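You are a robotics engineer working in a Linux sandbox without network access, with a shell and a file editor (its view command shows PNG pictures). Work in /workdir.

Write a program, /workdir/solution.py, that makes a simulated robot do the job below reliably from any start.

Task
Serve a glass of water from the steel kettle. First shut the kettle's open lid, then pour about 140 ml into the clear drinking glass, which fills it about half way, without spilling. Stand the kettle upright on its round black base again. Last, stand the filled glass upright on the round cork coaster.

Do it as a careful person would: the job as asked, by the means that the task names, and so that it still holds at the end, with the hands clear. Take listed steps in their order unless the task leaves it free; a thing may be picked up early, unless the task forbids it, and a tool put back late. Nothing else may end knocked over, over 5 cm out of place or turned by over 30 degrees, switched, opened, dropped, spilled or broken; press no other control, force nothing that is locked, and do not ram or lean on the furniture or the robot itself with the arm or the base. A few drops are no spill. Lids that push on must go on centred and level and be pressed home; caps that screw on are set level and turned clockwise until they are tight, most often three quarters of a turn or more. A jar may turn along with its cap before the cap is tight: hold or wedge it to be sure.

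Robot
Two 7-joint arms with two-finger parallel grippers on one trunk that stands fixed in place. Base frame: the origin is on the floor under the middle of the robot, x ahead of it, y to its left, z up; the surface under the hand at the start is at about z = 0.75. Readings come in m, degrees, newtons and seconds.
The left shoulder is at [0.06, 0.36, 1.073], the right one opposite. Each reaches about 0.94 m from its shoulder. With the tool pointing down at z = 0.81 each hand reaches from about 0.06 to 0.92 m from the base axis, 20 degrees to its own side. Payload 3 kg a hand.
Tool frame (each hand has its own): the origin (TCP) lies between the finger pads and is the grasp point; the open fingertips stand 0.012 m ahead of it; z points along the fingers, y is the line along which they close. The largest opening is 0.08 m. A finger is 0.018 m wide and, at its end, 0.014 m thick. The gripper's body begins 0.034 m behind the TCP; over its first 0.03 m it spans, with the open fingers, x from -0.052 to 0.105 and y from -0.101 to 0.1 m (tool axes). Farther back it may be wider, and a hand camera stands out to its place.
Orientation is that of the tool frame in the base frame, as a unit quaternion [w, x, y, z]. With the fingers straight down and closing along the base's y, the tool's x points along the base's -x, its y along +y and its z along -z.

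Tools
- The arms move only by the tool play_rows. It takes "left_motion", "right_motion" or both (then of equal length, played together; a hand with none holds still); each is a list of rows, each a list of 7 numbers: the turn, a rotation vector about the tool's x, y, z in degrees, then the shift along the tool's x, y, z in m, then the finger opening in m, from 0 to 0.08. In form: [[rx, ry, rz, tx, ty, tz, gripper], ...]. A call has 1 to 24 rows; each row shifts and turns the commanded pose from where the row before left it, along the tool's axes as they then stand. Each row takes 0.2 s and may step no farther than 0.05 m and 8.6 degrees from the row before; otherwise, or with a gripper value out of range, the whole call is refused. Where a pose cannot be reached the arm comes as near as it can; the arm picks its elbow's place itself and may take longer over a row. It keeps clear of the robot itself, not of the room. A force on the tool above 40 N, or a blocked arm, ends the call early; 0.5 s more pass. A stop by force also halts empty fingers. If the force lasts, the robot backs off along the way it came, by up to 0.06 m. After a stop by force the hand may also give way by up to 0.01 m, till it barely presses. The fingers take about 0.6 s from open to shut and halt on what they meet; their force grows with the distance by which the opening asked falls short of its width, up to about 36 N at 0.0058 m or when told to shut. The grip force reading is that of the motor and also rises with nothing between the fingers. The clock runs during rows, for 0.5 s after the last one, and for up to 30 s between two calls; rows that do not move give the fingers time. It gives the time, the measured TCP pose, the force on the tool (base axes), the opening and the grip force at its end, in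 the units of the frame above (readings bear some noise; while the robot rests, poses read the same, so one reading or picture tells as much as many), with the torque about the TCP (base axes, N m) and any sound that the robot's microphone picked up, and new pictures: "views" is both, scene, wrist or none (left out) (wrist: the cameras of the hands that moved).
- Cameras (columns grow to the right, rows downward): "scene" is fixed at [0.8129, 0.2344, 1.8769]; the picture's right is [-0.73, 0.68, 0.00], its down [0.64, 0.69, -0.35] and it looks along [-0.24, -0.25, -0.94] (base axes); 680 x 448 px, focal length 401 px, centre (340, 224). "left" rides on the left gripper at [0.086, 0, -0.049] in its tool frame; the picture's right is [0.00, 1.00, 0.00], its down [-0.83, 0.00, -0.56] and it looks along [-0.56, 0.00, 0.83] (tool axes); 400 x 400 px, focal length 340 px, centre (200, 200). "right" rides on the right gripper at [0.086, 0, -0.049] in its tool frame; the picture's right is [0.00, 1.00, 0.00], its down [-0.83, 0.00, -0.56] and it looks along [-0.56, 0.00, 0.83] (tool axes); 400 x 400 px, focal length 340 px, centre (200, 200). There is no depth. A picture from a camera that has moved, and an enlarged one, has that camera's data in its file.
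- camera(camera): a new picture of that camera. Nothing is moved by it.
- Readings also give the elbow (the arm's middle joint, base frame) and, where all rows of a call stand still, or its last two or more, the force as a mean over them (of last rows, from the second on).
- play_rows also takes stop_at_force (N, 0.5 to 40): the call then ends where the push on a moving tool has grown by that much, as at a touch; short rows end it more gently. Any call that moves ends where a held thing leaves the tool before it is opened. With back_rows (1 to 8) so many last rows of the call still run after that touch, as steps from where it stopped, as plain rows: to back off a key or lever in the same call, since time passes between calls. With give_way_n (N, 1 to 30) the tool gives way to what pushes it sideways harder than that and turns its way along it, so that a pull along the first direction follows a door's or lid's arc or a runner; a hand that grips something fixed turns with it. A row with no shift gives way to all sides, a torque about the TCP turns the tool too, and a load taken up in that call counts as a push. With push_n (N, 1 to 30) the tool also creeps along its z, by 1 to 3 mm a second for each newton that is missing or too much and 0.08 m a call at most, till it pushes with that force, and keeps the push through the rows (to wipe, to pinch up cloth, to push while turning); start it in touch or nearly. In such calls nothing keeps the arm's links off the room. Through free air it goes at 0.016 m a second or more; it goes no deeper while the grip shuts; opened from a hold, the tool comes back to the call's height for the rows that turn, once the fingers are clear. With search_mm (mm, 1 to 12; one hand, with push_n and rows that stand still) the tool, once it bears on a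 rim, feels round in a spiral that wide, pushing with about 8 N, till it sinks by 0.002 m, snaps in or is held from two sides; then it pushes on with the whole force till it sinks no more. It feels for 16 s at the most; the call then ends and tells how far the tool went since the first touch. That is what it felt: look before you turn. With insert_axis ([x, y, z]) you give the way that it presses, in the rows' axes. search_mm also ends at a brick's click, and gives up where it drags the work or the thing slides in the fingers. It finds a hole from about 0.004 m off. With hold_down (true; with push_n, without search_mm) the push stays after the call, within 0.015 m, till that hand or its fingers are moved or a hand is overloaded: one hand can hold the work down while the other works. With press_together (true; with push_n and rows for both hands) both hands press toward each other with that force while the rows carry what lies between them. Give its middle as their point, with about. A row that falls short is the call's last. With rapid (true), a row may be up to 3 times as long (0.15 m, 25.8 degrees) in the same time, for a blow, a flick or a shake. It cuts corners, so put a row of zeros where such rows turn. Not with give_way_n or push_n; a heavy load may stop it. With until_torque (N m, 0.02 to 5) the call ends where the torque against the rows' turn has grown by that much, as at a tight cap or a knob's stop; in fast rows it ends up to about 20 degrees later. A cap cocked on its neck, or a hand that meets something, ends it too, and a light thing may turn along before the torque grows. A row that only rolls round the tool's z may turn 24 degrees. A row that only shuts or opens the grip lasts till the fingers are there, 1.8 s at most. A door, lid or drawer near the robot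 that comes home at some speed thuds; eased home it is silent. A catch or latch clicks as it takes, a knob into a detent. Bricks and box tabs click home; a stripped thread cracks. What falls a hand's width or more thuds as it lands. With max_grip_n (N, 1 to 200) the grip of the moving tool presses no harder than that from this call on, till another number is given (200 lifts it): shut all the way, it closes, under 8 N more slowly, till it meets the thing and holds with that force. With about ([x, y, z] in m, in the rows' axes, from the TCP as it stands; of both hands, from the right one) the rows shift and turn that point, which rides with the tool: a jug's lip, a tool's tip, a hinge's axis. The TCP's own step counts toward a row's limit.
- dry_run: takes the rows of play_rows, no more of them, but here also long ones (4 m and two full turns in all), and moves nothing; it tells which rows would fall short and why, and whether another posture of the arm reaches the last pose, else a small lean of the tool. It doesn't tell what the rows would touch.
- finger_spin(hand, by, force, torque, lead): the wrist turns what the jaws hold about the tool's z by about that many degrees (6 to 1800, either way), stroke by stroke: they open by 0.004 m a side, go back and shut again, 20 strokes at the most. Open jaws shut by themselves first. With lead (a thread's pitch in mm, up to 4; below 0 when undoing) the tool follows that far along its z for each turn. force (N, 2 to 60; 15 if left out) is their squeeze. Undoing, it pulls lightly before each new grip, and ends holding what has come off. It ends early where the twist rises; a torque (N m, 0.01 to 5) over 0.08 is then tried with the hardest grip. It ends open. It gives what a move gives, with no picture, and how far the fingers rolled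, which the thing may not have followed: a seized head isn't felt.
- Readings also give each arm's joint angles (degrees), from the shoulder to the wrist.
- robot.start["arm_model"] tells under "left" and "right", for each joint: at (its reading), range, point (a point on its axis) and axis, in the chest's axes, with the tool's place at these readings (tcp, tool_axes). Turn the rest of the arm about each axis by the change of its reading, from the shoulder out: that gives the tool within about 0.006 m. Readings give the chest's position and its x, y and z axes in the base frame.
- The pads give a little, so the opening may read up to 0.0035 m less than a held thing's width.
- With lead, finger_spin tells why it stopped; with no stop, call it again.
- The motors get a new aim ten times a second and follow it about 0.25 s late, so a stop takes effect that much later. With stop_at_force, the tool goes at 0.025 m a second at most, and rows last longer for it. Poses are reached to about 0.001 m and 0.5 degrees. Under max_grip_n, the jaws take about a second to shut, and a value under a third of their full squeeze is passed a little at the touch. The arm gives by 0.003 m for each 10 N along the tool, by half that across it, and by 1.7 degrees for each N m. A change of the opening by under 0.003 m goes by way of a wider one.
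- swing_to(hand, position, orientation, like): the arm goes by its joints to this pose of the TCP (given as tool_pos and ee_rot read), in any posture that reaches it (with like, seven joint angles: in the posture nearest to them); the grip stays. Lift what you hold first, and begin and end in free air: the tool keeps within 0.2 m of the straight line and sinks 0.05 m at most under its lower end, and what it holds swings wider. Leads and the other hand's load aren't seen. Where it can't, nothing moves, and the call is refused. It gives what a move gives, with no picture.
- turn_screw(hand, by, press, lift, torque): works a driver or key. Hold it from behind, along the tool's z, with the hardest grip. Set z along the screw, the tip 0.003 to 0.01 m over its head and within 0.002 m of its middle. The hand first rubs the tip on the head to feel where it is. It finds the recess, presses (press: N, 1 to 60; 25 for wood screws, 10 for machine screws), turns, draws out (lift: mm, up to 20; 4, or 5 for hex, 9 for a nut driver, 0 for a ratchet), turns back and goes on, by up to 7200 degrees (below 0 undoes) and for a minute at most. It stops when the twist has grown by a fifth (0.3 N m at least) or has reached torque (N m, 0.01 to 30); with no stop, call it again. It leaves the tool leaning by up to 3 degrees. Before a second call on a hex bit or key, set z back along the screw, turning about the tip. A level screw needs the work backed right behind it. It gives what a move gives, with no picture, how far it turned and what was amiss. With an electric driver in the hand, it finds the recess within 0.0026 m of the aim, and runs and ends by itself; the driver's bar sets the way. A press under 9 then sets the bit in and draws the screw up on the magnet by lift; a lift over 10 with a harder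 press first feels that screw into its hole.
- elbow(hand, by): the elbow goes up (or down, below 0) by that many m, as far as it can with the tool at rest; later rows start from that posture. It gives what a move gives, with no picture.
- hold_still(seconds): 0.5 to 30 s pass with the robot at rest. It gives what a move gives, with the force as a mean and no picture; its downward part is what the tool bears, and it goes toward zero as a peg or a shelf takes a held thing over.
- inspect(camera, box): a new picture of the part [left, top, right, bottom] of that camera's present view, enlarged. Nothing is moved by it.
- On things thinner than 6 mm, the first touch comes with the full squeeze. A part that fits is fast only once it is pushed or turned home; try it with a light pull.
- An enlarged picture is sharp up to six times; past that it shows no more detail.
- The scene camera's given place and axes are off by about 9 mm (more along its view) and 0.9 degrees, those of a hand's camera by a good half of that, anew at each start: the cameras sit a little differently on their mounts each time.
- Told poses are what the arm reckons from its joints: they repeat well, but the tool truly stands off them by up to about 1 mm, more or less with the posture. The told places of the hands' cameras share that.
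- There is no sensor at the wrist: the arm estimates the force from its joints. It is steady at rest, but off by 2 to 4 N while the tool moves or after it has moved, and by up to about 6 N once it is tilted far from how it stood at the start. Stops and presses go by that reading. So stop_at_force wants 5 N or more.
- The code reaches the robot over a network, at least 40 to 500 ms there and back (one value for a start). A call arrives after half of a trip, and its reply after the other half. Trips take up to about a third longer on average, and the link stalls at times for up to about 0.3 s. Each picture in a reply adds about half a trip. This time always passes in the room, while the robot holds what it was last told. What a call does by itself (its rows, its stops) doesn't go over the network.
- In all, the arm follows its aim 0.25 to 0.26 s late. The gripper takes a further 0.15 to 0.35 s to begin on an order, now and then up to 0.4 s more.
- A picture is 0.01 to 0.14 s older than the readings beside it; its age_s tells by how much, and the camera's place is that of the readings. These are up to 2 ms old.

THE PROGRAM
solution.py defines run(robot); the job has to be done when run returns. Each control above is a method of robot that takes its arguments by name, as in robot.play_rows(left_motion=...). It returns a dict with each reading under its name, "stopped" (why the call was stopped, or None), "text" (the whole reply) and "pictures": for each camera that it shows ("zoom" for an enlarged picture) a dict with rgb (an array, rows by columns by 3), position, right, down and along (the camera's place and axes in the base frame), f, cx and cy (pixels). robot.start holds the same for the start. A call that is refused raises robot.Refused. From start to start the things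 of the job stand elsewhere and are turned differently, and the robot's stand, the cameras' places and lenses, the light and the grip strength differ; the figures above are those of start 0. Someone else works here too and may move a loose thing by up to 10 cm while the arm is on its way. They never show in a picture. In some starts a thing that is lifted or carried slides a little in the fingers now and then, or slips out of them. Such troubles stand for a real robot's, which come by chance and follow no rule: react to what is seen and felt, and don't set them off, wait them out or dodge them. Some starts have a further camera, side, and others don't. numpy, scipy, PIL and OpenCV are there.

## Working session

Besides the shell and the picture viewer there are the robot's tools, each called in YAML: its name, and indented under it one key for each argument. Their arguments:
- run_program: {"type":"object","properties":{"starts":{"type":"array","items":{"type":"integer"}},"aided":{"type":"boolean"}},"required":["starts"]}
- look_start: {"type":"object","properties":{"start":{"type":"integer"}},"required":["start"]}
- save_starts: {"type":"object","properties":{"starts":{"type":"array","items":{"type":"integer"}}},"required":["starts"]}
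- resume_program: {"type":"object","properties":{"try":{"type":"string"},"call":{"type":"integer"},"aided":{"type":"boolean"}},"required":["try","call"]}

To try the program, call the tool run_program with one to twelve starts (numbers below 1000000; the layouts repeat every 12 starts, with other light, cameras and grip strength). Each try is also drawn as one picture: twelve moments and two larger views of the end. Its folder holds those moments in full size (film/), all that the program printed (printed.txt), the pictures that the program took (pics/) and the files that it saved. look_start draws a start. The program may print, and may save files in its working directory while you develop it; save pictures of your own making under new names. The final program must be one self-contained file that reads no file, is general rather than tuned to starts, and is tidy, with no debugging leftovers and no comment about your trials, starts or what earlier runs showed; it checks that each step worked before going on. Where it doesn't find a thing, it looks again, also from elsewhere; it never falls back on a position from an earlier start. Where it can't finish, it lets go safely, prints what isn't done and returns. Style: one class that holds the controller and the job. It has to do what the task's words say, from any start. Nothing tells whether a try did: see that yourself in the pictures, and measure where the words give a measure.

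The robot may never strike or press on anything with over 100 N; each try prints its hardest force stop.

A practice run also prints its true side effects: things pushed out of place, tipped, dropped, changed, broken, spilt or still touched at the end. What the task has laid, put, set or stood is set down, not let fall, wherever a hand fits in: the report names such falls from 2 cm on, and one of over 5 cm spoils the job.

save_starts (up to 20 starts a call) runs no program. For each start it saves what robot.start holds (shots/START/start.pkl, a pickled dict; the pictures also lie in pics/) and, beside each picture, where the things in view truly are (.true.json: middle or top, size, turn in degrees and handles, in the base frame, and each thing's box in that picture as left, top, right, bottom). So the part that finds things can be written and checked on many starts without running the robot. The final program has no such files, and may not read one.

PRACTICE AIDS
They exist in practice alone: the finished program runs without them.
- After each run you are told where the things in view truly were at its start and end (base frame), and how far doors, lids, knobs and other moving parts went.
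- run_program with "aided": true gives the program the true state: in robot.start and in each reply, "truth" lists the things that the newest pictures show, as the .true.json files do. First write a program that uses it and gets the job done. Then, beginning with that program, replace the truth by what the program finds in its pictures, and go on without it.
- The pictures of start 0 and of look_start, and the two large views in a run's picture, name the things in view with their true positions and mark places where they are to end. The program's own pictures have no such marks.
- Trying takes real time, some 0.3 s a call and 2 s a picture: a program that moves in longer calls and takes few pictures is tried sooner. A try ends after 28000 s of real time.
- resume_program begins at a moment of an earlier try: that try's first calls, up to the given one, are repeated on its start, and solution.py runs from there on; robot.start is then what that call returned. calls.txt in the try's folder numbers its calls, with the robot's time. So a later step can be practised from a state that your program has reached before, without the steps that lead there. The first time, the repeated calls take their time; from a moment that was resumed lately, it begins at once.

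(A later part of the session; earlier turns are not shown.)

```bash
cd /workdir && cat src/30_job.py
```

```text
# ---------------------------------------------------------------- the job

TARGET_ML = 140
OPEN = 0.08
CAMERA = np.array([0.086, 0.0, -0.049])     # a hand camera's place in its tool's axes
NOWHERE = np.zeros(3)
DESK_MIDDLE, DESK_HALF = np.array([0.61, 0.06, DESK]), (0.37, 0.52)
REST = {"left": (np.array([0.38, 0.30, 1.25]), pointing(0, -10)),
        "right": (np.array([0.40, -0.50, 1.2]), pointing(-30))}
OTHER = {"left": "right", "right": "left"}
NEAR_LOOKOUTS = [REST["left"], (np.array([0.42, -0.05, 1.25]), pointing(0, -10))]
FAR_LOOKOUTS = [(np.array([0.52, 0.25, 1.25]), pointing(-20, 5)), (np.array([0.50, 0.05, 1.25]), pointing(0, 5)),
                (np.array([0.50, 0.25, 1.22]), pointing(15, 0)), (np.array([0.48, -0.05, 1.25]), pointing(-25, 0))]
EDGE_LOOKOUT = (np.array([0.38, 0.12, 1.25]), pointing(0, -22))
RIGHT_LOOKOUT = (np.array([0.38, -0.15, 1.25]), pointing(0, -10))
LOOKOUTS = [("left", pose) for pose in NEAR_LOOKOUTS + [EDGE_LOOKOUT] + FAR_LOOKOUTS]
LOOKOUTS.insert(2, ("right", RIGHT_LOOKOUT))
FINDERS = {"glass": (rim_score, 0.003), "coaster": (cork_score, 0.006)}     # score and search step

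GRASP_HEIGHT, GRASP_BACK, CARRY_LIFT = 0.071, 0.045, 0.011
HOVERS = [(0.26, 0.08, 0.04), (0.18, GRASP_BACK, 0.02), (0.125, GRASP_BACK, 0.006)]     # height, stand-off, slack
PINCH_AXES = [pointing(80, 20), pointing(90, 20), pointing(90, 15), pointing(90, 10)]
SIDEWAYS = np.array([[-1.0, 0, 0], [0, 0, -1], [0, -1, 0]])     # the tool's axes at the handle, in the kettle's
PINCH_OPENING, ENTRY_OPENING, HANG_OPENING = 0.036, 0.02, 0.056
POUR_HEADING = 95
POUR_PATH = np.array([[0, 20, 35, 45, 55, 62],                  # tilt
                      [0.19, 0.13, 0.09, 0.065, 0.042, 0.028],  # height of the lip over the rim
                      [0.068, 0.038, 0.018, 0.016, 0.014, 0.012]])  # and how far it is short of the glass's middle
ML_PER_DEGREE, MOST_TILT = 17, 92
WATCH_AXES = pointing(-45, 35)


class WaterServer:
    """Shuts the kettle's lid, pours a glass of water, puts the kettle back and serves the glass."""

    def __init__(self, robot):
        self.robot, self.state, self.heard = robot, robot.start, ""
        self.arms = {hand: arm_model(robot.start, hand) for hand in REST}
        self.opening = {hand: OPEN for hand in REST}
        self.mount = {hand: None for hand in REST}
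        self.wall = leftmost(self.arms["left"], self.arms["left"]["at"]) + 0.05
        self.place = {}             # glass, coaster and the kettle's base
        self.kettle = None          # place and axes while it stands
        self.in_hand = None         # its place and axes in the tool's while it's carried
        self.glass_hand = self.glass_width = None
        self.millilitres = 0.0
        self.to_do = ["shut the lid", "pour the water", "stand the kettle on its base", "stand the glass on the coaster"]

    def run(self):
        for step in (self.calibrate, self.shut_lid, self.fill_glass, self.serve_glass, self.let_go):
            if not (self.attempt(step) or self.attempt(step)):
                break
        print(f"Not done: {', '.join(self.to_do)}." if self.to_do else f"Served about {self.millilitres:.0f} ml.")

    def attempt(self, step):
        """Tells whether a step went through; if it didn't, the hands let go."""
        try:
            step()
            return True
        except Exception as trouble:
            print(f"{step.__name__} was broken off: {trouble}")
        if step != self.let_go:
            self.attempt(self.let_go)
        return False

    def done(self, step):
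        if step in self.to_do:
            self.to_do.remove(step)

    # ---- moving and looking

    def pose(self, hand):
        return np.array(self.state[hand + "_tool_pos"]), matrix_of(self.state[hand + "_ee_rot"])

    def note(self, reply):
        self.state = reply
        self.heard += "".join(line for line in reply["text"].splitlines() if "heard" in line)
        return reply["stopped"]

    def try_move(self, hand, *poses, opening=None, step=0.045, degrees=8, **options):
        """Goes straight from pose to pose; gives the reason if that was stopped."""
        if opening is not None:
            self.opening[hand] = opening
        rows, (p, R) = [], self.pose(hand)
        for goal, axes in poses:
            twist = Rotation.from_matrix(R.T @ axes).as_rotvec(degrees=True)
            count = int(np.ceil(max(np.linalg.norm(goal - p) / step, np.linalg.norm(twist) / degrees, 1)))
            for _ in range(count):
                rows.append([*map(float, twist / count), *map(float, (goal - p) @ R / count), self.opening[hand]])
                R = R @ Rotation.from_rotvec(twist / count, degrees=True).as_matrix()
            p = goal
        for first in range(0, len(rows), 24):
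            stopped = self.note(self.robot.play_rows(**{hand + "_motion": rows[first:first + 24]}, **options))
            if stopped:
                return stopped
        return None

    def move(self, hand, *poses, **options):
        stopped = self.try_move(hand, *poses, **options)
        if stopped or np.linalg.norm(self.pose(hand)[0] - poses[-1][0]) > 0.012:
            raise RuntimeError(f"the {hand} hand did not get to {poses[-1][0].round(3)} ({stopped or 'out of reach'})")

    def grip(self, hand, opening, **options):
        self.opening[hand] = opening
        self.note(self.robot.play_rows(**{hand + "_motion": [[0, 0, 0, 0, 0, 0, opening]] * 2}, **options))
        return self.state[hand + "_grip_width"]

    def posture(self, hand, pose, seed=None):
        seed = [0, 20, 0, 120, 0, 60, bearing(-pose[1][:, 0])] if seed is None else seed
        return posture(self.arms[hand], pose, seed, self.wall)

    def swing(self, hand, pose, seed=None):
        """Goes by the joints through free air, into a posture that keeps the elbow off the wall."""
        p, R = self.pose(hand)
        if np.linalg.norm(p - pose[0]) < 0.005 and angle_between(R, pose[1]) < 2:
            return
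        angles = self.posture(hand, pose, seed)[0]
        if angles is None:
            raise RuntimeError(f"the {hand} hand cannot reach {pose[0].round(3)}")
        orientation = np.roll(Rotation.from_matrix(pose[1]).as_quat(), 1)
        for _ in range(5):
            try:
                reply = self.robot.swing_to(hand=hand, position=pose[0].tolist(),
                                            orientation=orientation.tolist(), like=angles.tolist())
            except self.robot.Refused:
                continue
            if self.note(reply):
                raise RuntimeError(f"the {hand} arm was stopped on its way ({reply['stopped']})")
            return
        self.move(hand, pose)

    def rise(self, hand, height=0.22):
        p, R = self.pose(hand)
        if p[2] < DESK + height - 0.005:
            self.move(hand, (on_desk(p) + height * Z, R))

    def rest(self, hand):
        self.rise(hand)
        self.swing(hand, REST[hand])

    def look(self, hand):
        return make_view(self.robot.camera(camera=hand)["pictures"][hand], self.pose(hand), self.mount[hand])

    def calibrate(self):
        """Finds how each hand camera really sits, from the fingers in its pictures, and finds the side wall."""
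        for hand, pose in (("left", REST["left"]), ("right", RIGHT_LOOKOUT)):
            for shift in (0.0, 0.08):
                self.swing(hand, (pose[0] + shift * X, pose[1]))
                widths, views = zip(*[(self.grip(hand, opening), self.look(hand)) for opening in (0.0, 0.04)])
                mount, quality = finger_fit(views, self.pose(hand), widths)
                if quality > 0.3:
                    self.mount[hand] = mount
                    break
            self.grip(hand, OPEN)
        self.rest("right")
        self.wall = find_side_wall(self.look("left")) or self.wall

    def scan(self, *names):
        """Looks over the desk from one lookout after another until these things show."""
        best = {name: 0.4 for name in names}
        for name in names:
            self.place.pop(name, None)
        for hand, lookout in LOOKOUTS:
            self.rest(OTHER[hand])
            self.rise(hand)
            self.swing(hand, lookout)
            view = self.look(hand)
            for name in names:
                score, step = FINDERS[name]
                place, quality = find_round(view, score, DESK_MIDDLE, DESK_HALF, step)
                if quality > best[name]:
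                    self.place[name], best[name] = place, quality
            if min(best.values()) > 0.56:
                return
        if min(best.values()) <= 0.4:
            raise RuntimeError(f"the {min(best, key=best.get)} is nowhere to be seen")

    def sight(self, view, name, least):
        """Updates a thing's place from a close view; gives by how much it changed, or None if it doesn't show."""
        score, step = FINDERS[name]
        place, quality = find_round(view, score, self.place[name], (0.12, 0.12), step / 2)
        if quality < least:
            return None
        change = apart(place, self.place[name])
        self.place[name] = self.floor(place) if name == "glass" else place
        return change

    def floor(self, place):
        """The point under a place, on the coaster or else on the desk."""
        return on_desk(place) + (apart(place, self.coaster_top()) < COASTER_RADIUS) * COASTER_HEIGHT * Z

    # ---- the lid

    def at_kettle(self, x, y, z):
        place, axes = self.kettle
        return place + axes @ [x, y, z]

    def sight_kettle(self, view, least, half, turned):
        """Updates the standing kettle's pose from a close view; tells whether it shows."""
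        place, axes = self.kettle
        place, heading, quality = find_kettle(view, place, (half, half), bearing(axes[:, 0]) + span(turned, 4))
        if quality >= least:
            self.kettle = place, turn(Z, heading)
        return quality >= least

    def scan_for_kettle(self):
        self.rise("left")
        best = 0.42
        for lookout in FAR_LOOKOUTS + NEAR_LOOKOUTS:
            self.swing("left", lookout)
            place, heading, quality = find_kettle(self.look("left"), DESK_MIDDLE, DESK_HALF, span(180, 4))
            if quality > best:
                self.kettle, best = (place, turn(Z, heading)), quality
            if best > 0.55:
                return
        if best <= 0.42:
            raise RuntimeError("the kettle is nowhere to be seen")

    def kettle_side(self):
        """1 if the robot is on the kettle's left, -1 if on its right."""
        place, axes = self.kettle
        return -np.sign(place @ axes[:, 1])

    def look_at_lid(self):
        """Looks at the kettle from its side and gives the lid's angle."""
        for _ in range(4):
            side, before = self.kettle_side(), self.kettle
            axes = pointing(bearing(-side * self.kettle[1][:, 1]), 11)
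            self.swing("left", (self.at_kettle(0, side * 0.26, 0.4) - axes @ CAMERA, axes))
            view = self.look("left")
            if not self.sight_kettle(view, 0.45, 0.12, 180):
                self.scan_for_kettle()
            elif apart(before[0], self.kettle[0]) < 0.03 and angle_between(before[1], self.kettle[1]) < 15:
                return lid_angle(view, *self.kettle)
        raise RuntimeError("the kettle's lid cannot be made out")

    def push_lid(self):
        """Pushes the lid from behind with shut fingers, along its arc, until it falls and latches."""
        side = self.kettle_side()
        axes = pointing(bearing(-side * self.kettle[1][:, 1]) - side * 12, 45)
        arc = [HINGE + 0.083 * turn(Y, -angle) @ X for angle in (90, 75, 60, 45, 35, 25)]
        self.heard = ""
        self.move("left", (self.at_kettle(-0.085, 0, 0.35), axes), (self.at_kettle(-0.075, 0, 0.28), axes), opening=0.0)
        self.try_move("left", *[(self.at_kettle(*point), axes) for point in arc], step=0.012)
        self.move("left", (self.at_kettle(0.025, 0, 0.24), axes))
        if "click" not in self.heard:
            self.try_move("left", (self.at_kettle(0.025, 0, 0.205), axes), step=0.002, stop_at_force=7)
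        self.move("left", (self.at_kettle(0, side * 0.05, 0.34), axes))
        self.grip("left", OPEN)

    def shut_lid(self):
        self.scan_for_kettle()
        for pushes in range(4):
            if self.look_at_lid() == 0 and pushes:
                self.place["base"] = self.kettle[0]
                return self.done("shut the lid")
            self.push_lid()
        raise RuntimeError("the lid does not stay shut")

    # ---- the glass

    def hand_heading(self, hand, place, preferred=0.0):
        """Heading at which a hand has the most room to take or set the glass at a place, or None."""
        outline = np.vstack([grid([-0.04, 0.02, 0.08], [-0.1, 0.0, 0.1], [0.0]), [0.15, 0, 0]])

        def merit(heading):
            points = place + outline @ pointing(heading).T
            room = min(self.wall - 0.06 - points[:, 1].max(), apart(points.T, self.kettle[0]).min() - 0.075)
            return min(room, 0.05) - 0.0002 * abs(heading - preferred)

        stations = [(GRASP_HEIGHT, 0), (GRASP_HEIGHT, GRASP_BACK + 0.01), *(hover[:2] for hover in HOVERS)]
        for heading in sorted((0, 30, -30, 60, -60, 90, -90, -135), key=merit, reverse=True):
            axes = pointing(heading)
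            if all(self.posture(hand, (place + back * axes[:, 0] + height * Z, axes))[1] < 8 for height, back in stations):
                return heading
        return None

    def choose_hand(self, goal):
        """The hand that takes the glass and where it brings it: to the goal, or to where the other hand takes over."""
        hands = [hand for hand in REST if self.hand_heading(hand, self.place["glass"]) is not None]
        between = [on_desk(p) for p in ([0.47, 0.0], [0.40, 0.08], [0.52, 0.12])
                   if apart(p, self.place["coaster"]) > 0.1 and apart(p, self.place["glass"]) > 0.03]
        for stop in [goal] + between:
            for hand in hands:
                if self.hand_heading(hand, stop) is not None:
                    return hand, stop
        raise RuntimeError("the glass is out of reach")

    def hover(self, hand, axes):
        """Comes down to just over the glass, looking at each height; tells whether it stayed where expected."""
        for height, back, slack in HOVERS:
            pose = self.place["glass"] + back * axes[:, 0] + height * Z, axes
            if height == HOVERS[0][0]:
                self.swing(hand, pose, self.posture(hand, (self.place["glass"] + GRASP_HEIGHT * Z, axes))[0])
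            else:
                self.move(hand, pose)
            change = self.sight(self.look(hand), "glass", 0.36)
            if change is None or change > slack:
                self.rise(hand)
                if change is None:
                    self.scan("glass")
                return False
        return True

    def grasp_glass(self, hand, axes):
        """Slides the fingers round the glass below its wide rim and shuts them; tells whether they hold it."""
< truncated lines 307-355 >
...e

    def carry_glass(self, hand, goal):
        """Lifts the glass a little and carries it over the desk; tells whether it got there without sliding."""
        start, axes = self.pose(hand)
        lift = (max(self.place["glass"][2], goal[2]) - DESK + GRASP_HEIGHT + CARRY_LIFT) * Z
        if self.try_move(hand, (on_desk(start) + lift, axes), step=0.006) or not self.holds_glass(hand):
            return False
        for point in self.route(on_desk(start), on_desk(goal)):
            heading = self.hand_heading(hand, point, bearing(-axes[:, 0]))
            axes = axes if heading is None else pointing(heading)
            if apart(point, self.pose(hand)[0]) > 0.002 and not self.shift_glass(hand, point + lift, axes):
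                return False
        return True

    def centre_on_coaster(self, hand):
        """Brings the carried glass over the middle of the coaster as the hand's camera sees it."""
        for _ in range(2):
            if self.sight(self.look(hand), "coaster", 0.2) is None:
                del self.place["coaster"]
                return
            p, R = self.pose(hand)
            goal = np.array([*self.place["coaster"][:2], p[2]])
            if apart(p, goal) < 0.004 or self.posture(hand, (goal, R))[1] > 8 or not self.shift_glass(hand, goal, R):
                return

    def set_glass_down(self, hand):
        """Lowers the glass until it stands, and lets go."""
        for _ in range(2):
            p, R = self.pose(hand)
            bottom = self.floor(p) + (GRASP_HEIGHT - 0.002) * Z
            if self.state[hand + "_grip_width"] > 0.06 and p[2] > bottom[2] + 0.005:
                self.try_move(hand, (bottom, R), step=0.002, stop_at_force=6)
        self.place["glass"] = self.floor(self.pose(hand)[0])
        self.release_glass(hand)

    def by_the_wall(self, place):
        """Whether an upright hand there would touch the side wall, or what hangs on it abreast of the kettle."""
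        return self.wall - place[1] < (0.19 if place[0] > self.kettle[0][0] - 0.17 else 0.095)

    def draw_out_glass(self):
        """Takes the glass by its rim, with the hand leaning away from the wall, and stands it farther out."""
        middle = self.place["glass"] + (GLASS_HEIGHT - 0.012) * Z
        pinches = [(middle + np.sign(middle[0] - 0.6) * GLASS_RIM * axes[:, 1], axes) for axes in PINCH_AXES]
        rim, axes = min(pinches, key=lambda pose: self.posture("left", pose)[1])
        self.rest("right")
        self.rise("left")
        self.swing("left", (rim + [0, -0.05, 0.1], axes), self.posture("left", (rim, axes))[0])
        self.move("left", (rim + 0.035 * Z, axes), opening=PINCH_OPENING, step=0.02)
        if not self.try_move("left", (rim, axes), step=0.004, stop_at_force=6):
            self.grip("left", 0.0, max_grip_n=20)
            self.try_move("left", (rim + 0.01 * Z, axes), (rim + [0, -0.08, 0.01], axes), step=0.008)
            self.try_move("left", (self.pose("left")[0] - 0.012 * Z, axes), step=0.002, stop_at_force=6)
            self.grip("left", PINCH_OPENING, max_grip_n=200)
        self.rise("left")
        self.grip("left", OPEN)
        self.scan("glass")

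    def bring_glass(self, goal_now):
        """Moves the glass until it is seen standing at the goal, which may change as things are moved."""
        for _ in range(14):
            if "coaster" not in self.place:
                self.scan("coaster")
            if self.by_the_wall(self.place["glass"]):
                self.draw_out_glass()
                continue
            hand, stop = self.choose_hand(goal_now())
            self.rest(OTHER[hand])
            axes = pointing(self.hand_heading(hand, self.place["glass"]))
            if not self.hover(hand, axes):
                continue
            if self.glass_at(goal_now()):
                return self.rise(hand)
            if not self.grasp_glass(hand, axes):
                continue
            if self.carry_glass(hand, stop) and stop[2] > DESK:
                self.centre_on_coaster(hand)
            self.set_glass_down(hand)
            view = self.look(hand)
            if apart(self.coaster_top(), self.place["glass"]) < 0.06 and self.sight(view, "coaster", 0.22) is None:
                del self.place["coaster"]
            if self.sight(view, "glass", 0.45) is not None and self.glass_at(goal_now()):
                return self.rise(hand)
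        raise RuntimeError("the glass could not be brought to its place")

    def glass_at(self, goal):
        return "coaster" in self.place and apart(self.place["glass"], goal) < 0.011

    def coaster_top(self):
        return self.place.get("coaster", NOWHERE) + COASTER_HEIGHT * Z

    def serve_glass(self):
        self.rest("right")
        self.scan("coaster")
        self.bring_glass(self.coaster_top)
        self.done("stand the glass on the coaster")

    # ---- the kettle

    def watch_pose(self, place, distance, height):
        return place - distance * toward(-45) + height * Z - WATCH_AXES @ CAMERA, WATCH_AXES

    def pour_spot(self):
        """A free place before the kettle where one hand can pour and the other can watch."""
        ideal = self.kettle[0] + [-0.19, 0.16, 0]
        spots = ideal + grid(span(0.06, 0.02), span(0.04, 0.02), [0.0])
        if (abs(self.place["glass"] - ideal) < [0.062, 0.03, 0.001]).all():
            spots = np.vstack([self.place["glass"], sorted(spots, key=lambda p: apart(p, ideal))])
        else:
            spots = sorted(spots, key=lambda p: apart(p, ideal))
        for spot in spots:
            if (apart(spot, self.coaster_top()) > 0.105
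                    and self.posture("left", self.watch_pose(spot, 0.28, 0.15))[1] < 2):
                return spot
        raise RuntimeError("there is no free place to pour")

    def handle_pose(self, x=0.0, y=0.0, z=0.0, slope=0.0):
        """Pose of the right hand at this offset from the handle's loop, its fingers sloping down."""
        return self.at_kettle(*(HOLD + [x, y, z])), self.kettle[1] @ turn(X, slope) @ SIDEWAYS

    def face_handle(self):
        """Brings the right hand level with the handle, finding the kettle on the way; tells whether it did."""
        self.grip("right", OPEN)
        self.swing("right", self.handle_pose(0.03, 0.15, 0.2, 35), [15, 30, 0, 110, -140, 65, 60])
        before, above = self.kettle[0], self.look("right")
        if not self.sight_kettle(above, 0.27, 0.04, 4) or apart(before, self.kettle[0]) > 0.03:
            return False
        self.move("right", self.handle_pose(0.03, 0.16, 0.02))
        place, heading, quality = refine_kettle([above, self.look("right")], self.kettle[0], bearing(self.kettle[1][:, 0]))
        if quality < 0.2 or apart(place, self.kettle[0]) > 0.01:
            self.move("right", self.handle_pose(0.03, 0.15, 0.2, 35))
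            return False
        self.kettle = place, turn(Z, heading)
        return True

    def lift_kettle(self):
        """Spreads the fingers inside the handle's loop and lifts; tells whether the kettle's weight is felt."""
        self.move("right", self.handle_pose(y=0.06, z=0.002), self.handle_pose(y=0.045, z=0.002), opening=ENTRY_OPENING)
        self.try_move("right", self.handle_pose(y=-0.002, z=0.002), step=0.004, stop_at_force=6)
        p, R = self.pose("right")
        if np.linalg.norm(p - self.at_kettle(*HOLD)) < 0.008:
            free = self.state["right_force"][2]
            self.grip("right", HANG_OPENING)
            self.in_hand = SIDEWAYS.T @ -HOLD, SIDEWAYS.T
            self.try_move("right", (p + 0.016 * Z, R), step=0.004)
            if free - self.state["right_force"][2] > 4:
                self.place["base"] = self.kettle[0]
                return True
            self.try_move("right", (p, R), step=0.004)
        self.release_kettle()
        return False

    def release_kettle(self):
        self.grip("right", ENTRY_OPENING)
        self.in_hand = None
        for _ in range(3):
            self.move("right", (self.pose("right")[0] * [1, 1, 0] + (DESK + HOLD[2] + 0.002) * Z, self.pose("right")[1]))
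            p, R = self.pose("right")
            if not self.try_move("right", (p - 0.045 * R[:, 2], R), step=0.005, stop_at_force=6):
                break
        self.move("right", self.handle_pose(0.03, 0.16, 0.02), self.handle_pose(0.03, 0.15, 0.2, 35))

    def take_kettle(self):
        return any(self.face_handle() and self.lift_kettle() for _ in range(2))

    def carrying(self, place, axes):
        """Pose of the right hand that gives the carried kettle this pose."""
        offset, relative = self.in_hand
        return place - axes @ relative.T @ offset, axes @ relative.T

    def carried(self):
        (p, R), (offset, relative) = self.pose("right"), self.in_hand
        return p + R @ offset, R @ relative

    def sight_carried(self, view, least):
        """Updates how the kettle hangs in the hand; tells whether it shows."""
        place, axes, quality = refine_held(view, *self.carried())
        if quality >= least:
            p, R = self.pose("right")
            self.in_hand = R.T @ (place - p), R.T @ axes
        return quality >= least

    def pouring(self, tilt):
        height, short = (np.interp(tilt, POUR_PATH[0], row) for row in POUR_PATH[1:])
        axes = turn(Z, POUR_HEADING) @ turn(Y, tilt)
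        lip = self.place["glass"] + (GLASS_HEIGHT + height) * Z - short * toward(POUR_HEADING)
        return self.carrying(lip - axes @ LIP, axes)

    def above_base(self, height):
        return self.carrying(self.place["base"] + height * Z, self.kettle[1])

    def zoom_on_glass(self, wide):
        """An enlarged picture of the glass, with the camera axes of the wide view."""
        middle = self.place["glass"] + 0.065 * Z
        uv, half = project(wide, middle), 0.09 * wide["f"] / np.linalg.norm(middle - wide["position"])
        box = np.clip([*(uv - half), *(uv + half)], 0, wide["log"].shape[0]).astype(int).tolist()
        view = make_view(self.robot.inspect(camera="left", box=box)["pictures"]["zoom"])
        return dict(view, position=wide["position"], axes=wide["axes"])

    def pour(self):
        """Tilts the kettle over the glass until the water stands at its mark; False if glass or kettle are amiss."""
        glass, already = self.place["glass"], self.millilitres
        self.move("right", self.above_base(0.12), *map(self.pouring, POUR_PATH[0, :2]), step=0.03, degrees=5)
        wide = self.look("left")
        wide["axes"], clarity = aim_at_glass(self.zoom_on_glass(wide), glass)
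        if clarity < 0.52:
            return False
        self.move("right", *map(self.pouring, POUR_PATH[0, 2:5]), step=0.02, degrees=5)
        if not self.sight_carried(dict(self.look("left"), axes=wide["axes"]), 0.18):
            return False
        tilt = POUR_PATH[0, 4]
        self.move("right", self.pouring(tilt), step=0.01)
        before = self.zoom_on_glass(wide)

        def measure(least):
            view = self.zoom_on_glass(wide)
            self.millilitres = max(least, water_in(view, before, glass))
            return glass_shows(view, glass)

        for _ in range(4):
            while tilt < MOST_TILT:
                last = self.millilitres
                if not measure(last):
                    return False
                missing = TARGET_ML - self.millilitres - 0.3 * (self.millilitres - last)
                if missing < 5:
                    break
                tilt += np.clip(0.45 * missing / ML_PER_DEGREE, 0.25, 1.8 if self.millilitres > already else 3.0)
                self.move("right", self.pouring(tilt), step=0.01, degrees=1.0)
            self.move("right", *[self.pouring(tilt - 8)] * 3, degrees=4)
            if not measure(already):
                return False
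            if self.millilitres > TARGET_ML - 8 or tilt >= MOST_TILT:
                break
            tilt -= 0.5
            self.move("right", self.pouring(tilt), step=0.01, degrees=2.0)
        return True

    def right_kettle(self):
        """Brings the kettle upright along the pouring path and back over its base."""
        tilt = np.degrees(np.arccos(min(1.0, self.carried()[1][2, 2])))
        path = [self.pouring(t) for t in POUR_PATH[0, ::-1] if t < tilt - 4] if tilt > 10 else []
        self.move("right", *path, self.above_base(0.12), step=0.03, degrees=5)

    def seat_kettle(self):
        """Lowers the kettle onto its base as the left camera sees them; tells whether it sank into its seat."""
        view = self.look("left")
        base, quality = find_round(view, base_score, self.place["base"], (0.12, 0.12), 0.004)
        if quality > 0.35:
            self.place["base"] = base
        self.sight_carried(view, 0.3)
        self.move("right", self.above_base(0.04), self.above_base(0.016), step=0.02)
        for _ in range(2):
            self.try_move("right", self.above_base(-0.012), step=0.0015, stop_at_force=6)
            if self.pose("right")[0][2] < DESK + HOLD[2] + 0.004:
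                return True
        return False

    def put_kettle_back(self):
        """Stands the kettle on its base and lets go; tells whether it is then seen seated."""
        self.right_kettle()
        self.rise("left", 0.26)
        self.move("left", self.watch_pose(self.place["base"], 0.4, 0.33))
        for tries_left in (2, 1, 0):
            if self.seat_kettle() or not tries_left:
                break
            self.move("right", self.above_base(0.12), step=0.02)
        self.kettle = self.place["base"], self.kettle[1]
        self.release_kettle()
        return self.sight_kettle(self.look("left"), 0.42, 0.04, 16) and apart(self.kettle[0], self.place["base"]) < 0.008

    def fill_glass(self):
        for _ in range(4):
            self.scan("glass", "coaster")
            self.bring_glass(self.pour_spot)
            self.swing("left", self.watch_pose(self.place["glass"], 0.28, 0.28))
            self.move("left", self.watch_pose(self.place["glass"], 0.28, 0.15))
            if not self.take_kettle():
                self.rest("right")
                self.scan_for_kettle()
                continue
            poured = self.pour()
            if abs(self.millilitres - TARGET_ML) < 25:
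                self.done("pour the water")
            seated = self.put_kettle_back() or (self.take_kettle() and self.put_kettle_back())
            self.rest("right")
            if poured or self.millilitres > TARGET_ML - 15:
                if seated:
                    self.done("stand the kettle on its base")
                return
        raise RuntimeError("the glass could not be filled")

    def let_go(self):
        """Sets down whatever a hand still holds and takes both hands away."""
        if self.in_hand is not None:
            self.put_kettle_back()
        if self.glass_hand:
            self.set_glass_down(self.glass_hand)
        for hand in ("right", "left"):
            self.rest(hand)


def run(robot):
    WaterServer(robot).run()
```

```bash
cd /workdir && sed -n 305,357p src/30_job.py; cat src/23_glass.py src/15_shapes.py; tail -15 solution.py
```

```text
    def grasp_glass(self, hand, axes):
        """Slides the fingers round the glass below its wide rim and shuts them; tells whether they hold it."""
        grasp = self.place["glass"] + GRASP_HEIGHT * Z
        stopped = (self.try_move(hand, (grasp + GRASP_BACK * axes[:, 0], axes), step=0.018)
                   or self.try_move(hand, (grasp, axes), step=0.008))
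        if not stopped and 0.068 < self.grip(hand, 0.0, max_grip_n=20) < 0.0785:
            self.glass_hand, self.glass_width = hand, self.state[hand + "_grip_width"]
            return True
        self.release_glass(hand)
        return False

    def release_glass(self, hand):
        p, R = self.pose(hand)
        self.grip(hand, OPEN, max_grip_n=200)
        self.glass_hand = None
        self.try_move(hand, (p + GRASP_BACK * R[:, 0], R), step=0.009)
        self.rise(hand, 0.19)

    def route(self, start, end):
        """Way points for carrying the glass: along the robot's side of the desk, and not across the coaster."""
        def clearance(points):
            line = np.vstack([np.linspace(a, b, 20) for a, b in zip([start] + points, points)])
            return apart(line.T, self.place["coaster"]).min()

        near, far = sorted((start, end), key=lambda p: p[0])
        routes = [[on_desk([max(near[0], min(far[0], 0.46)), far[1]]), end], [end], [on_desk([far[0], near[1]]), end]]
        enough = min(0.09, apart(start, self.place["coaster"]), apart(end, self.place["coaster"]))
        return max(routes, key=lambda points: min(clearance(points), enough - 1e-6))

    def holds_glass(self, hand):
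        """Whether the glass sits in the fingers as it was taken; it tapers, so a slide changes their opening."""
        return abs(self.state[hand + "_grip_width"] - self.glass_width) < 0.00035

    def shift_glass(self, hand, goal, axes):
        """Moves the held glass in stretches; tells whether it got there without sliding.

        A glass that slides down drags on the desk, so the stretches are short where it could
        push the coaster, and in the direction in which it could swing between the fingers.
        """
        for _ in range(40):
            p, R = self.pose(hand)
            stretch = min(max(apart(p, self.place["coaster"]) - 0.09, 0.03),
                          0.025 / max(0.25, abs(unit(goal - p) @ R[:, 0])))
            share = stretch / max(stretch, apart(p, goal))
            twist = Rotation.from_rotvec(share * Rotation.from_matrix(R.T @ axes).as_rotvec()).as_matrix()
            stopped = self.try_move(hand, (p + share * (goal - p), R @ twist), step=0.02, degrees=5)
            if stopped or not self.holds_glass(hand):
                break
            if share == 1:
                return True
        return False

    def carry_glass(self, hand, goal):
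def wall_score(view, places, blur):
    """0..1 for each place: how clearly the two sides of a glass standing there show, lighter inside."""
    heights = np.linspace(0.012, GLASS_HEIGHT - 0.004, 20)
    total = count = 0
    for side in (-1, 1):
        points, tangents = silhouette((view["position"] - places)[:, None], heights,
                                      GLASS_FOOT + GLASS_TAPER * heights, np.full(20, GLASS_TAPER), side)
        uv, normal = across(view, places[:, None] + points, tangents)
        inner, outer = (colours(view, uv + k * side * (0.5 + blur) * normal, blur).mean(-1) for k in (1, -1))
        step, seen = np.maximum(0, inner - outer), in_picture(view, uv)
        total, count = total + (step / (step + 0.08) * seen).sum(-1), count + seen.sum(-1)
    return total / np.maximum(count, 16)


def side_score(view, places, blur):
    return (wall_score(view, places, blur) + rim_score(view, places, blur)) / 2


def glass_shows(view, glass):
    """Whether an enlarged side view shows the glass at this place."""
    return side_score(view, glass[None], 1.5)[0] > 0.3


def aim_at_glass(view, glass):
    """Camera axes that put the glass of an enlarged side view at its known place, and how well it shows there."""
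    def turned(angles):
        return dict(view, axes=view["axes"] @ Rotation.from_rotvec([*angles, 0]).as_matrix())

    def score(angles, blur=1.0):
        return side_score(turned(angles), glass[None], blur)[0]

    starts = sorted(grid(span(0.03, 0.002), span(0.03, 0.002)), key=lambda angles: -score(angles, 2.0))[:6]
    angles, quality = max((climb(score, start, [0.001, 0.001]) for start in starts), key=lambda found: found[1])
    return turned(angles)["axes"], quality


def water_volume(level):
    """Millilitres in the glass at a level above the desk."""
    low, high = GLASS_FOOT - GLASS_WALL + GLASS_TAPER * np.array([GLASS_FLOOR, level])
    return 1e6 * np.pi / 3 * (level - GLASS_FLOOR) * (low ** 2 + low * high + high ** 2)


def water_in(view, empty, glass):
    """Millilitres in the glass, from how high its far wall shows lighter and bluer than when it was empty."""
    levels = np.arange(0.0, GLASS_HEIGHT - 0.003, 0.00025)
    out = radial(np.radians(bearing(glass - view["position"]) + np.linspace(-55, 55, 31)))
    uv = project(view, glass + (GLASS_FOOT - GLASS_WALL + GLASS_TAPER * levels)[:, None, None] * out
                 + levels[:, None, None] * Z)
    gain = np.median((colours(view, uv, 1.2) - colours(empty, uv, 1.2)) @ [-0.8, 0.3, 1.5], axis=1)
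    gain = median_filter(gain - np.median(gain[levels > 0.08]), 33, mode="nearest")
    if gain.max() < 0.13:
        return 0.0
    return max(0.0, water_volume(levels[gain > max(0.1, 0.35 * gain.max())].max()))


# ---------------------------------------------------------------- shapes

FINGER_TIP = (0.0093, 0.009)        # z and x of the fingertip's edge that faces the hand camera
PAD_THICKNESS, FINGER_THICKNESS = 0.0095, 0.014
GLASS_HEIGHT, GLASS_RIM = 0.10, 0.0388
GLASS_FOOT, GLASS_TAPER = 0.0325, 0.075
GLASS_FLOOR, GLASS_WALL = 0.012, 0.003
COASTER_HEIGHT, COASTER_RADIUS = 0.006, 0.05

# The kettle's own axes: x toward the spout, z up, origin on the desk under the seated kettle.
BODY = np.array([[0.035, 0.085, 0.135, 0.185],                                # heights
                 [0.0785, 0.076, 0.067, 0.051]])                               # radii
HANDLE = np.array([[-0.07, 0.1894], [-0.09, 0.1881], [-0.1053, 0.1801], [-0.117, 0.1619], [-0.1204, 0.14],
                   [-0.1195, 0.11], [-0.1133, 0.08], [-0.1015, 0.055]])       # middle line, x and z
HANDLE_SECTION = [0.0115, 0.0197]   # half thickness, half width
MOUTH = [0.049, 0.1925]             # radius and height of the rings that show as edges
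FOOT = [0.08, 0.027]
BASE = [0.0823, 0.002]
LIP = np.array([0.0775, 0.0, 0.179])
SPOUT_ROOT = np.array([0.058, 0.0173, 0.18])
HINGE = np.array([-0.049, 0.0, 0.199])
HOLD = np.array([-0.093, 0.011, 0.13])   # where the tool holds the kettle, inside the handle's loop




def run(robot):
    WaterServer(robot).run()

import pickle
def run(robot):
    w=WaterServer.__new__(WaterServer); w.robot=robot; w.state=robot.start; w.heard=''; w.opening={'left':.08,'right':HANG_OPENING}
    w.in_hand=SIDEWAYS.T@-HOLD,SIDEWAYS.T; g=np.array([0.644,0.195,0.75]); w.place={'glass':g+0.02*Z}
    w.move('right',w.pouring(55),step=0.01,degrees=4)
    w.place={'glass':g+[0.11,0.0,0.02]}
    w.move('right',w.pouring(55),step=0.02)
    print(w.try_move('right',w.pouring(96),degrees=2.5),w.state['right_tool_pos'],w.state['right_ee_rot'])
    robot.hold_still(seconds=8)
    o=robot.camera(camera='left'); print([(t['centre'],t.get('tilt')) for t in o['truth'] if t['name'] in('kettle','glass')])
```

resume_program:
  try: "023_start46"
  call: 67
  aided: true

```text
start 46: the program ran to its end; ended at 105 s after 5 calls; force stops 0; side effects: kettle tipped; spilled 267 ml or g; kettle is still touched; something was spilt; picture: runs/026_start46/film.png
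truly, at the start (base frame, m): kettle lid middle [0.832, 0.001, 0.996], turned to 79.9 degrees (shut 0.0, open 80.0); kettle middle [0.832, 0.008, 0.858], turned -93.0 degrees; glass middle [0.499, 0.256, 0.8], turned -149.0 degrees; coaster top [0.515, 0.104, 0.756], turned -66.0 degrees; hair dryer middle [0.81, 0.474, 1.168], turned -89.0 degrees; coiled cord middle [0.773, 0.491, 1.014]; spray trigger middle [0.686, -0.23, 0.917], turned to -0.0 degrees (shut 0.0, open 20.0); kettle switch middle [0.828, -0.066, 0.947], turned to 0.0 degrees (shut 0.0, open 14.0); spray bottle middle [0.665, -0.236, 0.853], turned -165.0 degrees; red cloth middle [0.682, -0.131, 0.761], its own corners [[0.625, -0.186, 0.756], [0.609, -0.174, 0.757], [0.744, -0.171, 0.759], [0.758, -0.164, 0.756]], 43% lying open; tray middle [0.71, -0.167, 0.759], turned -93.0 degrees
truly, at the end (base frame, m): kettle lid middle [0.758, 0.212, 0.981], turned to 0.1 degrees (shut 0.0, open 80.0); kettle middle [0.762, 0.128, 1.01], turned 157.0 degrees; glass middle [0.644, 0.193, 0.8], turned -149.0 degrees; coaster top [0.515, 0.104, 0.756], turned -66.0 degrees; kettle switch middle [0.751, 0.219, 1.082], turned to -0.0 degrees (shut 0.0, open 14.0); coaster middle [0.515, 0.104, 0.753], turned -66.0 degrees; left desk drawer middle [0.47, 0.228, 0.628], slid to 0.0 (shut 0.0, open 0.35); coiled cord middle [0.773, 0.491, 1.014]; kettle base middle [0.834, 0.035, 0.762], turned -93.0 degrees; hair dryer middle [0.81, 0.474, 1.168], turned -89.0 degrees; kettle plug middle [1.029, 0.159, 0.82], turned -90.0 degrees; kettle socket switch middle [1.041, 0.198, 0.824], turned to 14.0 degrees (shut 0.0, open 14.0); spray trigger middle [0.686, -0.23, 0.917], turned to -0.0 degrees (shut 0.0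, open 20.0); red cloth middle [0.682, -0.131, 0.761], its own corners [[0.625, -0.186, 0.756], [0.609, -0.174, 0.757], [0.744, -0.171, 0.759], [0.758, -0.164, 0.756]], 43% lying open; kettle cord middle [0.942, -0.094, 0.754]
truly, parts that move: kettle lid turns from 0 (shut) to 80 (open) degrees: 79.9 at the start, -0 to 79.9 on the way, 0.1 at the end; spray trigger turns from 0 (shut) to 20 (open) degrees: -0 at the start, -0 to -0 on the way, -0 at the end; kettle switch turns from 0 (shut) to 14 (open) degrees: 0 at the start, 0 to 0 on the way, -0 at the end; kettle socket switch turns from 0 (shut) to 14 (open) degrees: 14 at the start, 14 to 14 on the way, 14 at the end; left desk drawer slides from 0 (shut) to 350 (open) mm: 0 at the start, 0 to 0 on the way, 0 at the end
None [0.7473, 0.1508, 1.0731] [0.002, 0.703, 0.061, 0.708]
[([0.762, 0.128, 1.01], 92), ([0.644, 0.193, 0.8], 0)]
```

resume_program:
  try: "023_start46"
  call: 94
  aided: true

```text
start 46: the program ran to its end; ended at 123 s after 5 calls; force stops 0; side effects: kettle tipped; spilled 135 ml or g; kettle is still touched; something was spilt; picture: runs/027_start46/film.png
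truly, at the start (base frame, m): kettle lid middle [0.832, 0.001, 0.996], turned to 79.9 degrees (shut 0.0, open 80.0); kettle middle [0.832, 0.008, 0.858], turned -93.0 degrees; glass middle [0.499, 0.256, 0.8], turned -149.0 degrees; coaster top [0.515, 0.104, 0.756], turned -66.0 degrees; hair dryer middle [0.81, 0.474, 1.168], turned -89.0 degrees; coiled cord middle [0.773, 0.491, 1.014]; spray trigger middle [0.686, -0.23, 0.917], turned to -0.0 degrees (shut 0.0, open 20.0); kettle switch middle [0.828, -0.066, 0.947], turned to 0.0 degrees (shut 0.0, open 14.0); spray bottle middle [0.665, -0.236, 0.853], turned -165.0 degrees; red cloth middle [0.682, -0.131, 0.761], its own corners [[0.625, -0.186, 0.756], [0.609, -0.174, 0.757], [0.744, -0.171, 0.759], [0.758, -0.164, 0.756]], 43% lying open; tray middle [0.71, -0.167, 0.759], turned -93.0 degrees
truly, at the end (base frame, m): kettle lid middle [0.757, 0.211, 0.98], turned to 0.1 degrees (shut 0.0, open 80.0); kettle middle [0.761, 0.127, 1.01], turned 148.0 degrees; glass middle [0.644, 0.193, 0.8], turned -149.0 degrees; coaster top [0.515, 0.104, 0.756], turned -66.0 degrees; kettle switch middle [0.752, 0.219, 1.081], turned to -0.0 degrees (shut 0.0, open 14.0); coaster middle [0.515, 0.104, 0.753], turned -66.0 degrees; left desk drawer middle [0.47, 0.228, 0.628], slid to 0.0 (shut 0.0, open 0.35); coiled cord middle [0.773, 0.491, 1.014]; kettle base middle [0.834, 0.035, 0.762], turned -93.0 degrees; hair dryer middle [0.81, 0.474, 1.168], turned -89.0 degrees; kettle plug middle [1.029, 0.159, 0.82], turned -90.0 degrees; kettle socket switch middle [1.041, 0.198, 0.824], turned to 14.0 degrees (shut 0.0, open 14.0); spray trigger middle [0.686, -0.23, 0.917], turned to -0.0 degrees (shut 0.0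, open 20.0); red cloth middle [0.682, -0.131, 0.761], its own corners [[0.625, -0.186, 0.756], [0.609, -0.174, 0.757], [0.744, -0.171, 0.759], [0.758, -0.164, 0.756]], 43% lying open; kettle cord middle [0.942, -0.094, 0.754]
truly, parts that move: kettle lid turns from 0 (shut) to 80 (open) degrees: 79.9 at the start, -0 to 79.9 on the way, 0.1 at the end; spray trigger turns from 0 (shut) to 20 (open) degrees: -0 at the start, -0 to -0 on the way, -0 at the end; kettle switch turns from 0 (shut) to 14 (open) degrees: 0 at the start, 0 to 0 on the way, -0 at the end; left desk drawer slides from 0 (shut) to 350 (open) mm: 0 at the start, 0 to 0 on the way, 0 at the end; kettle socket switch turns from 0 (shut) to 14 (open) degrees: 14 at the start, 14 to 14 on the way, 14 at the end
None [0.7464, 0.1508, 1.0745] [0.002, 0.705, 0.063, 0.706]
[([0.761, 0.127, 1.01], 92), ([0.644, 0.193, 0.8], 0)]
```

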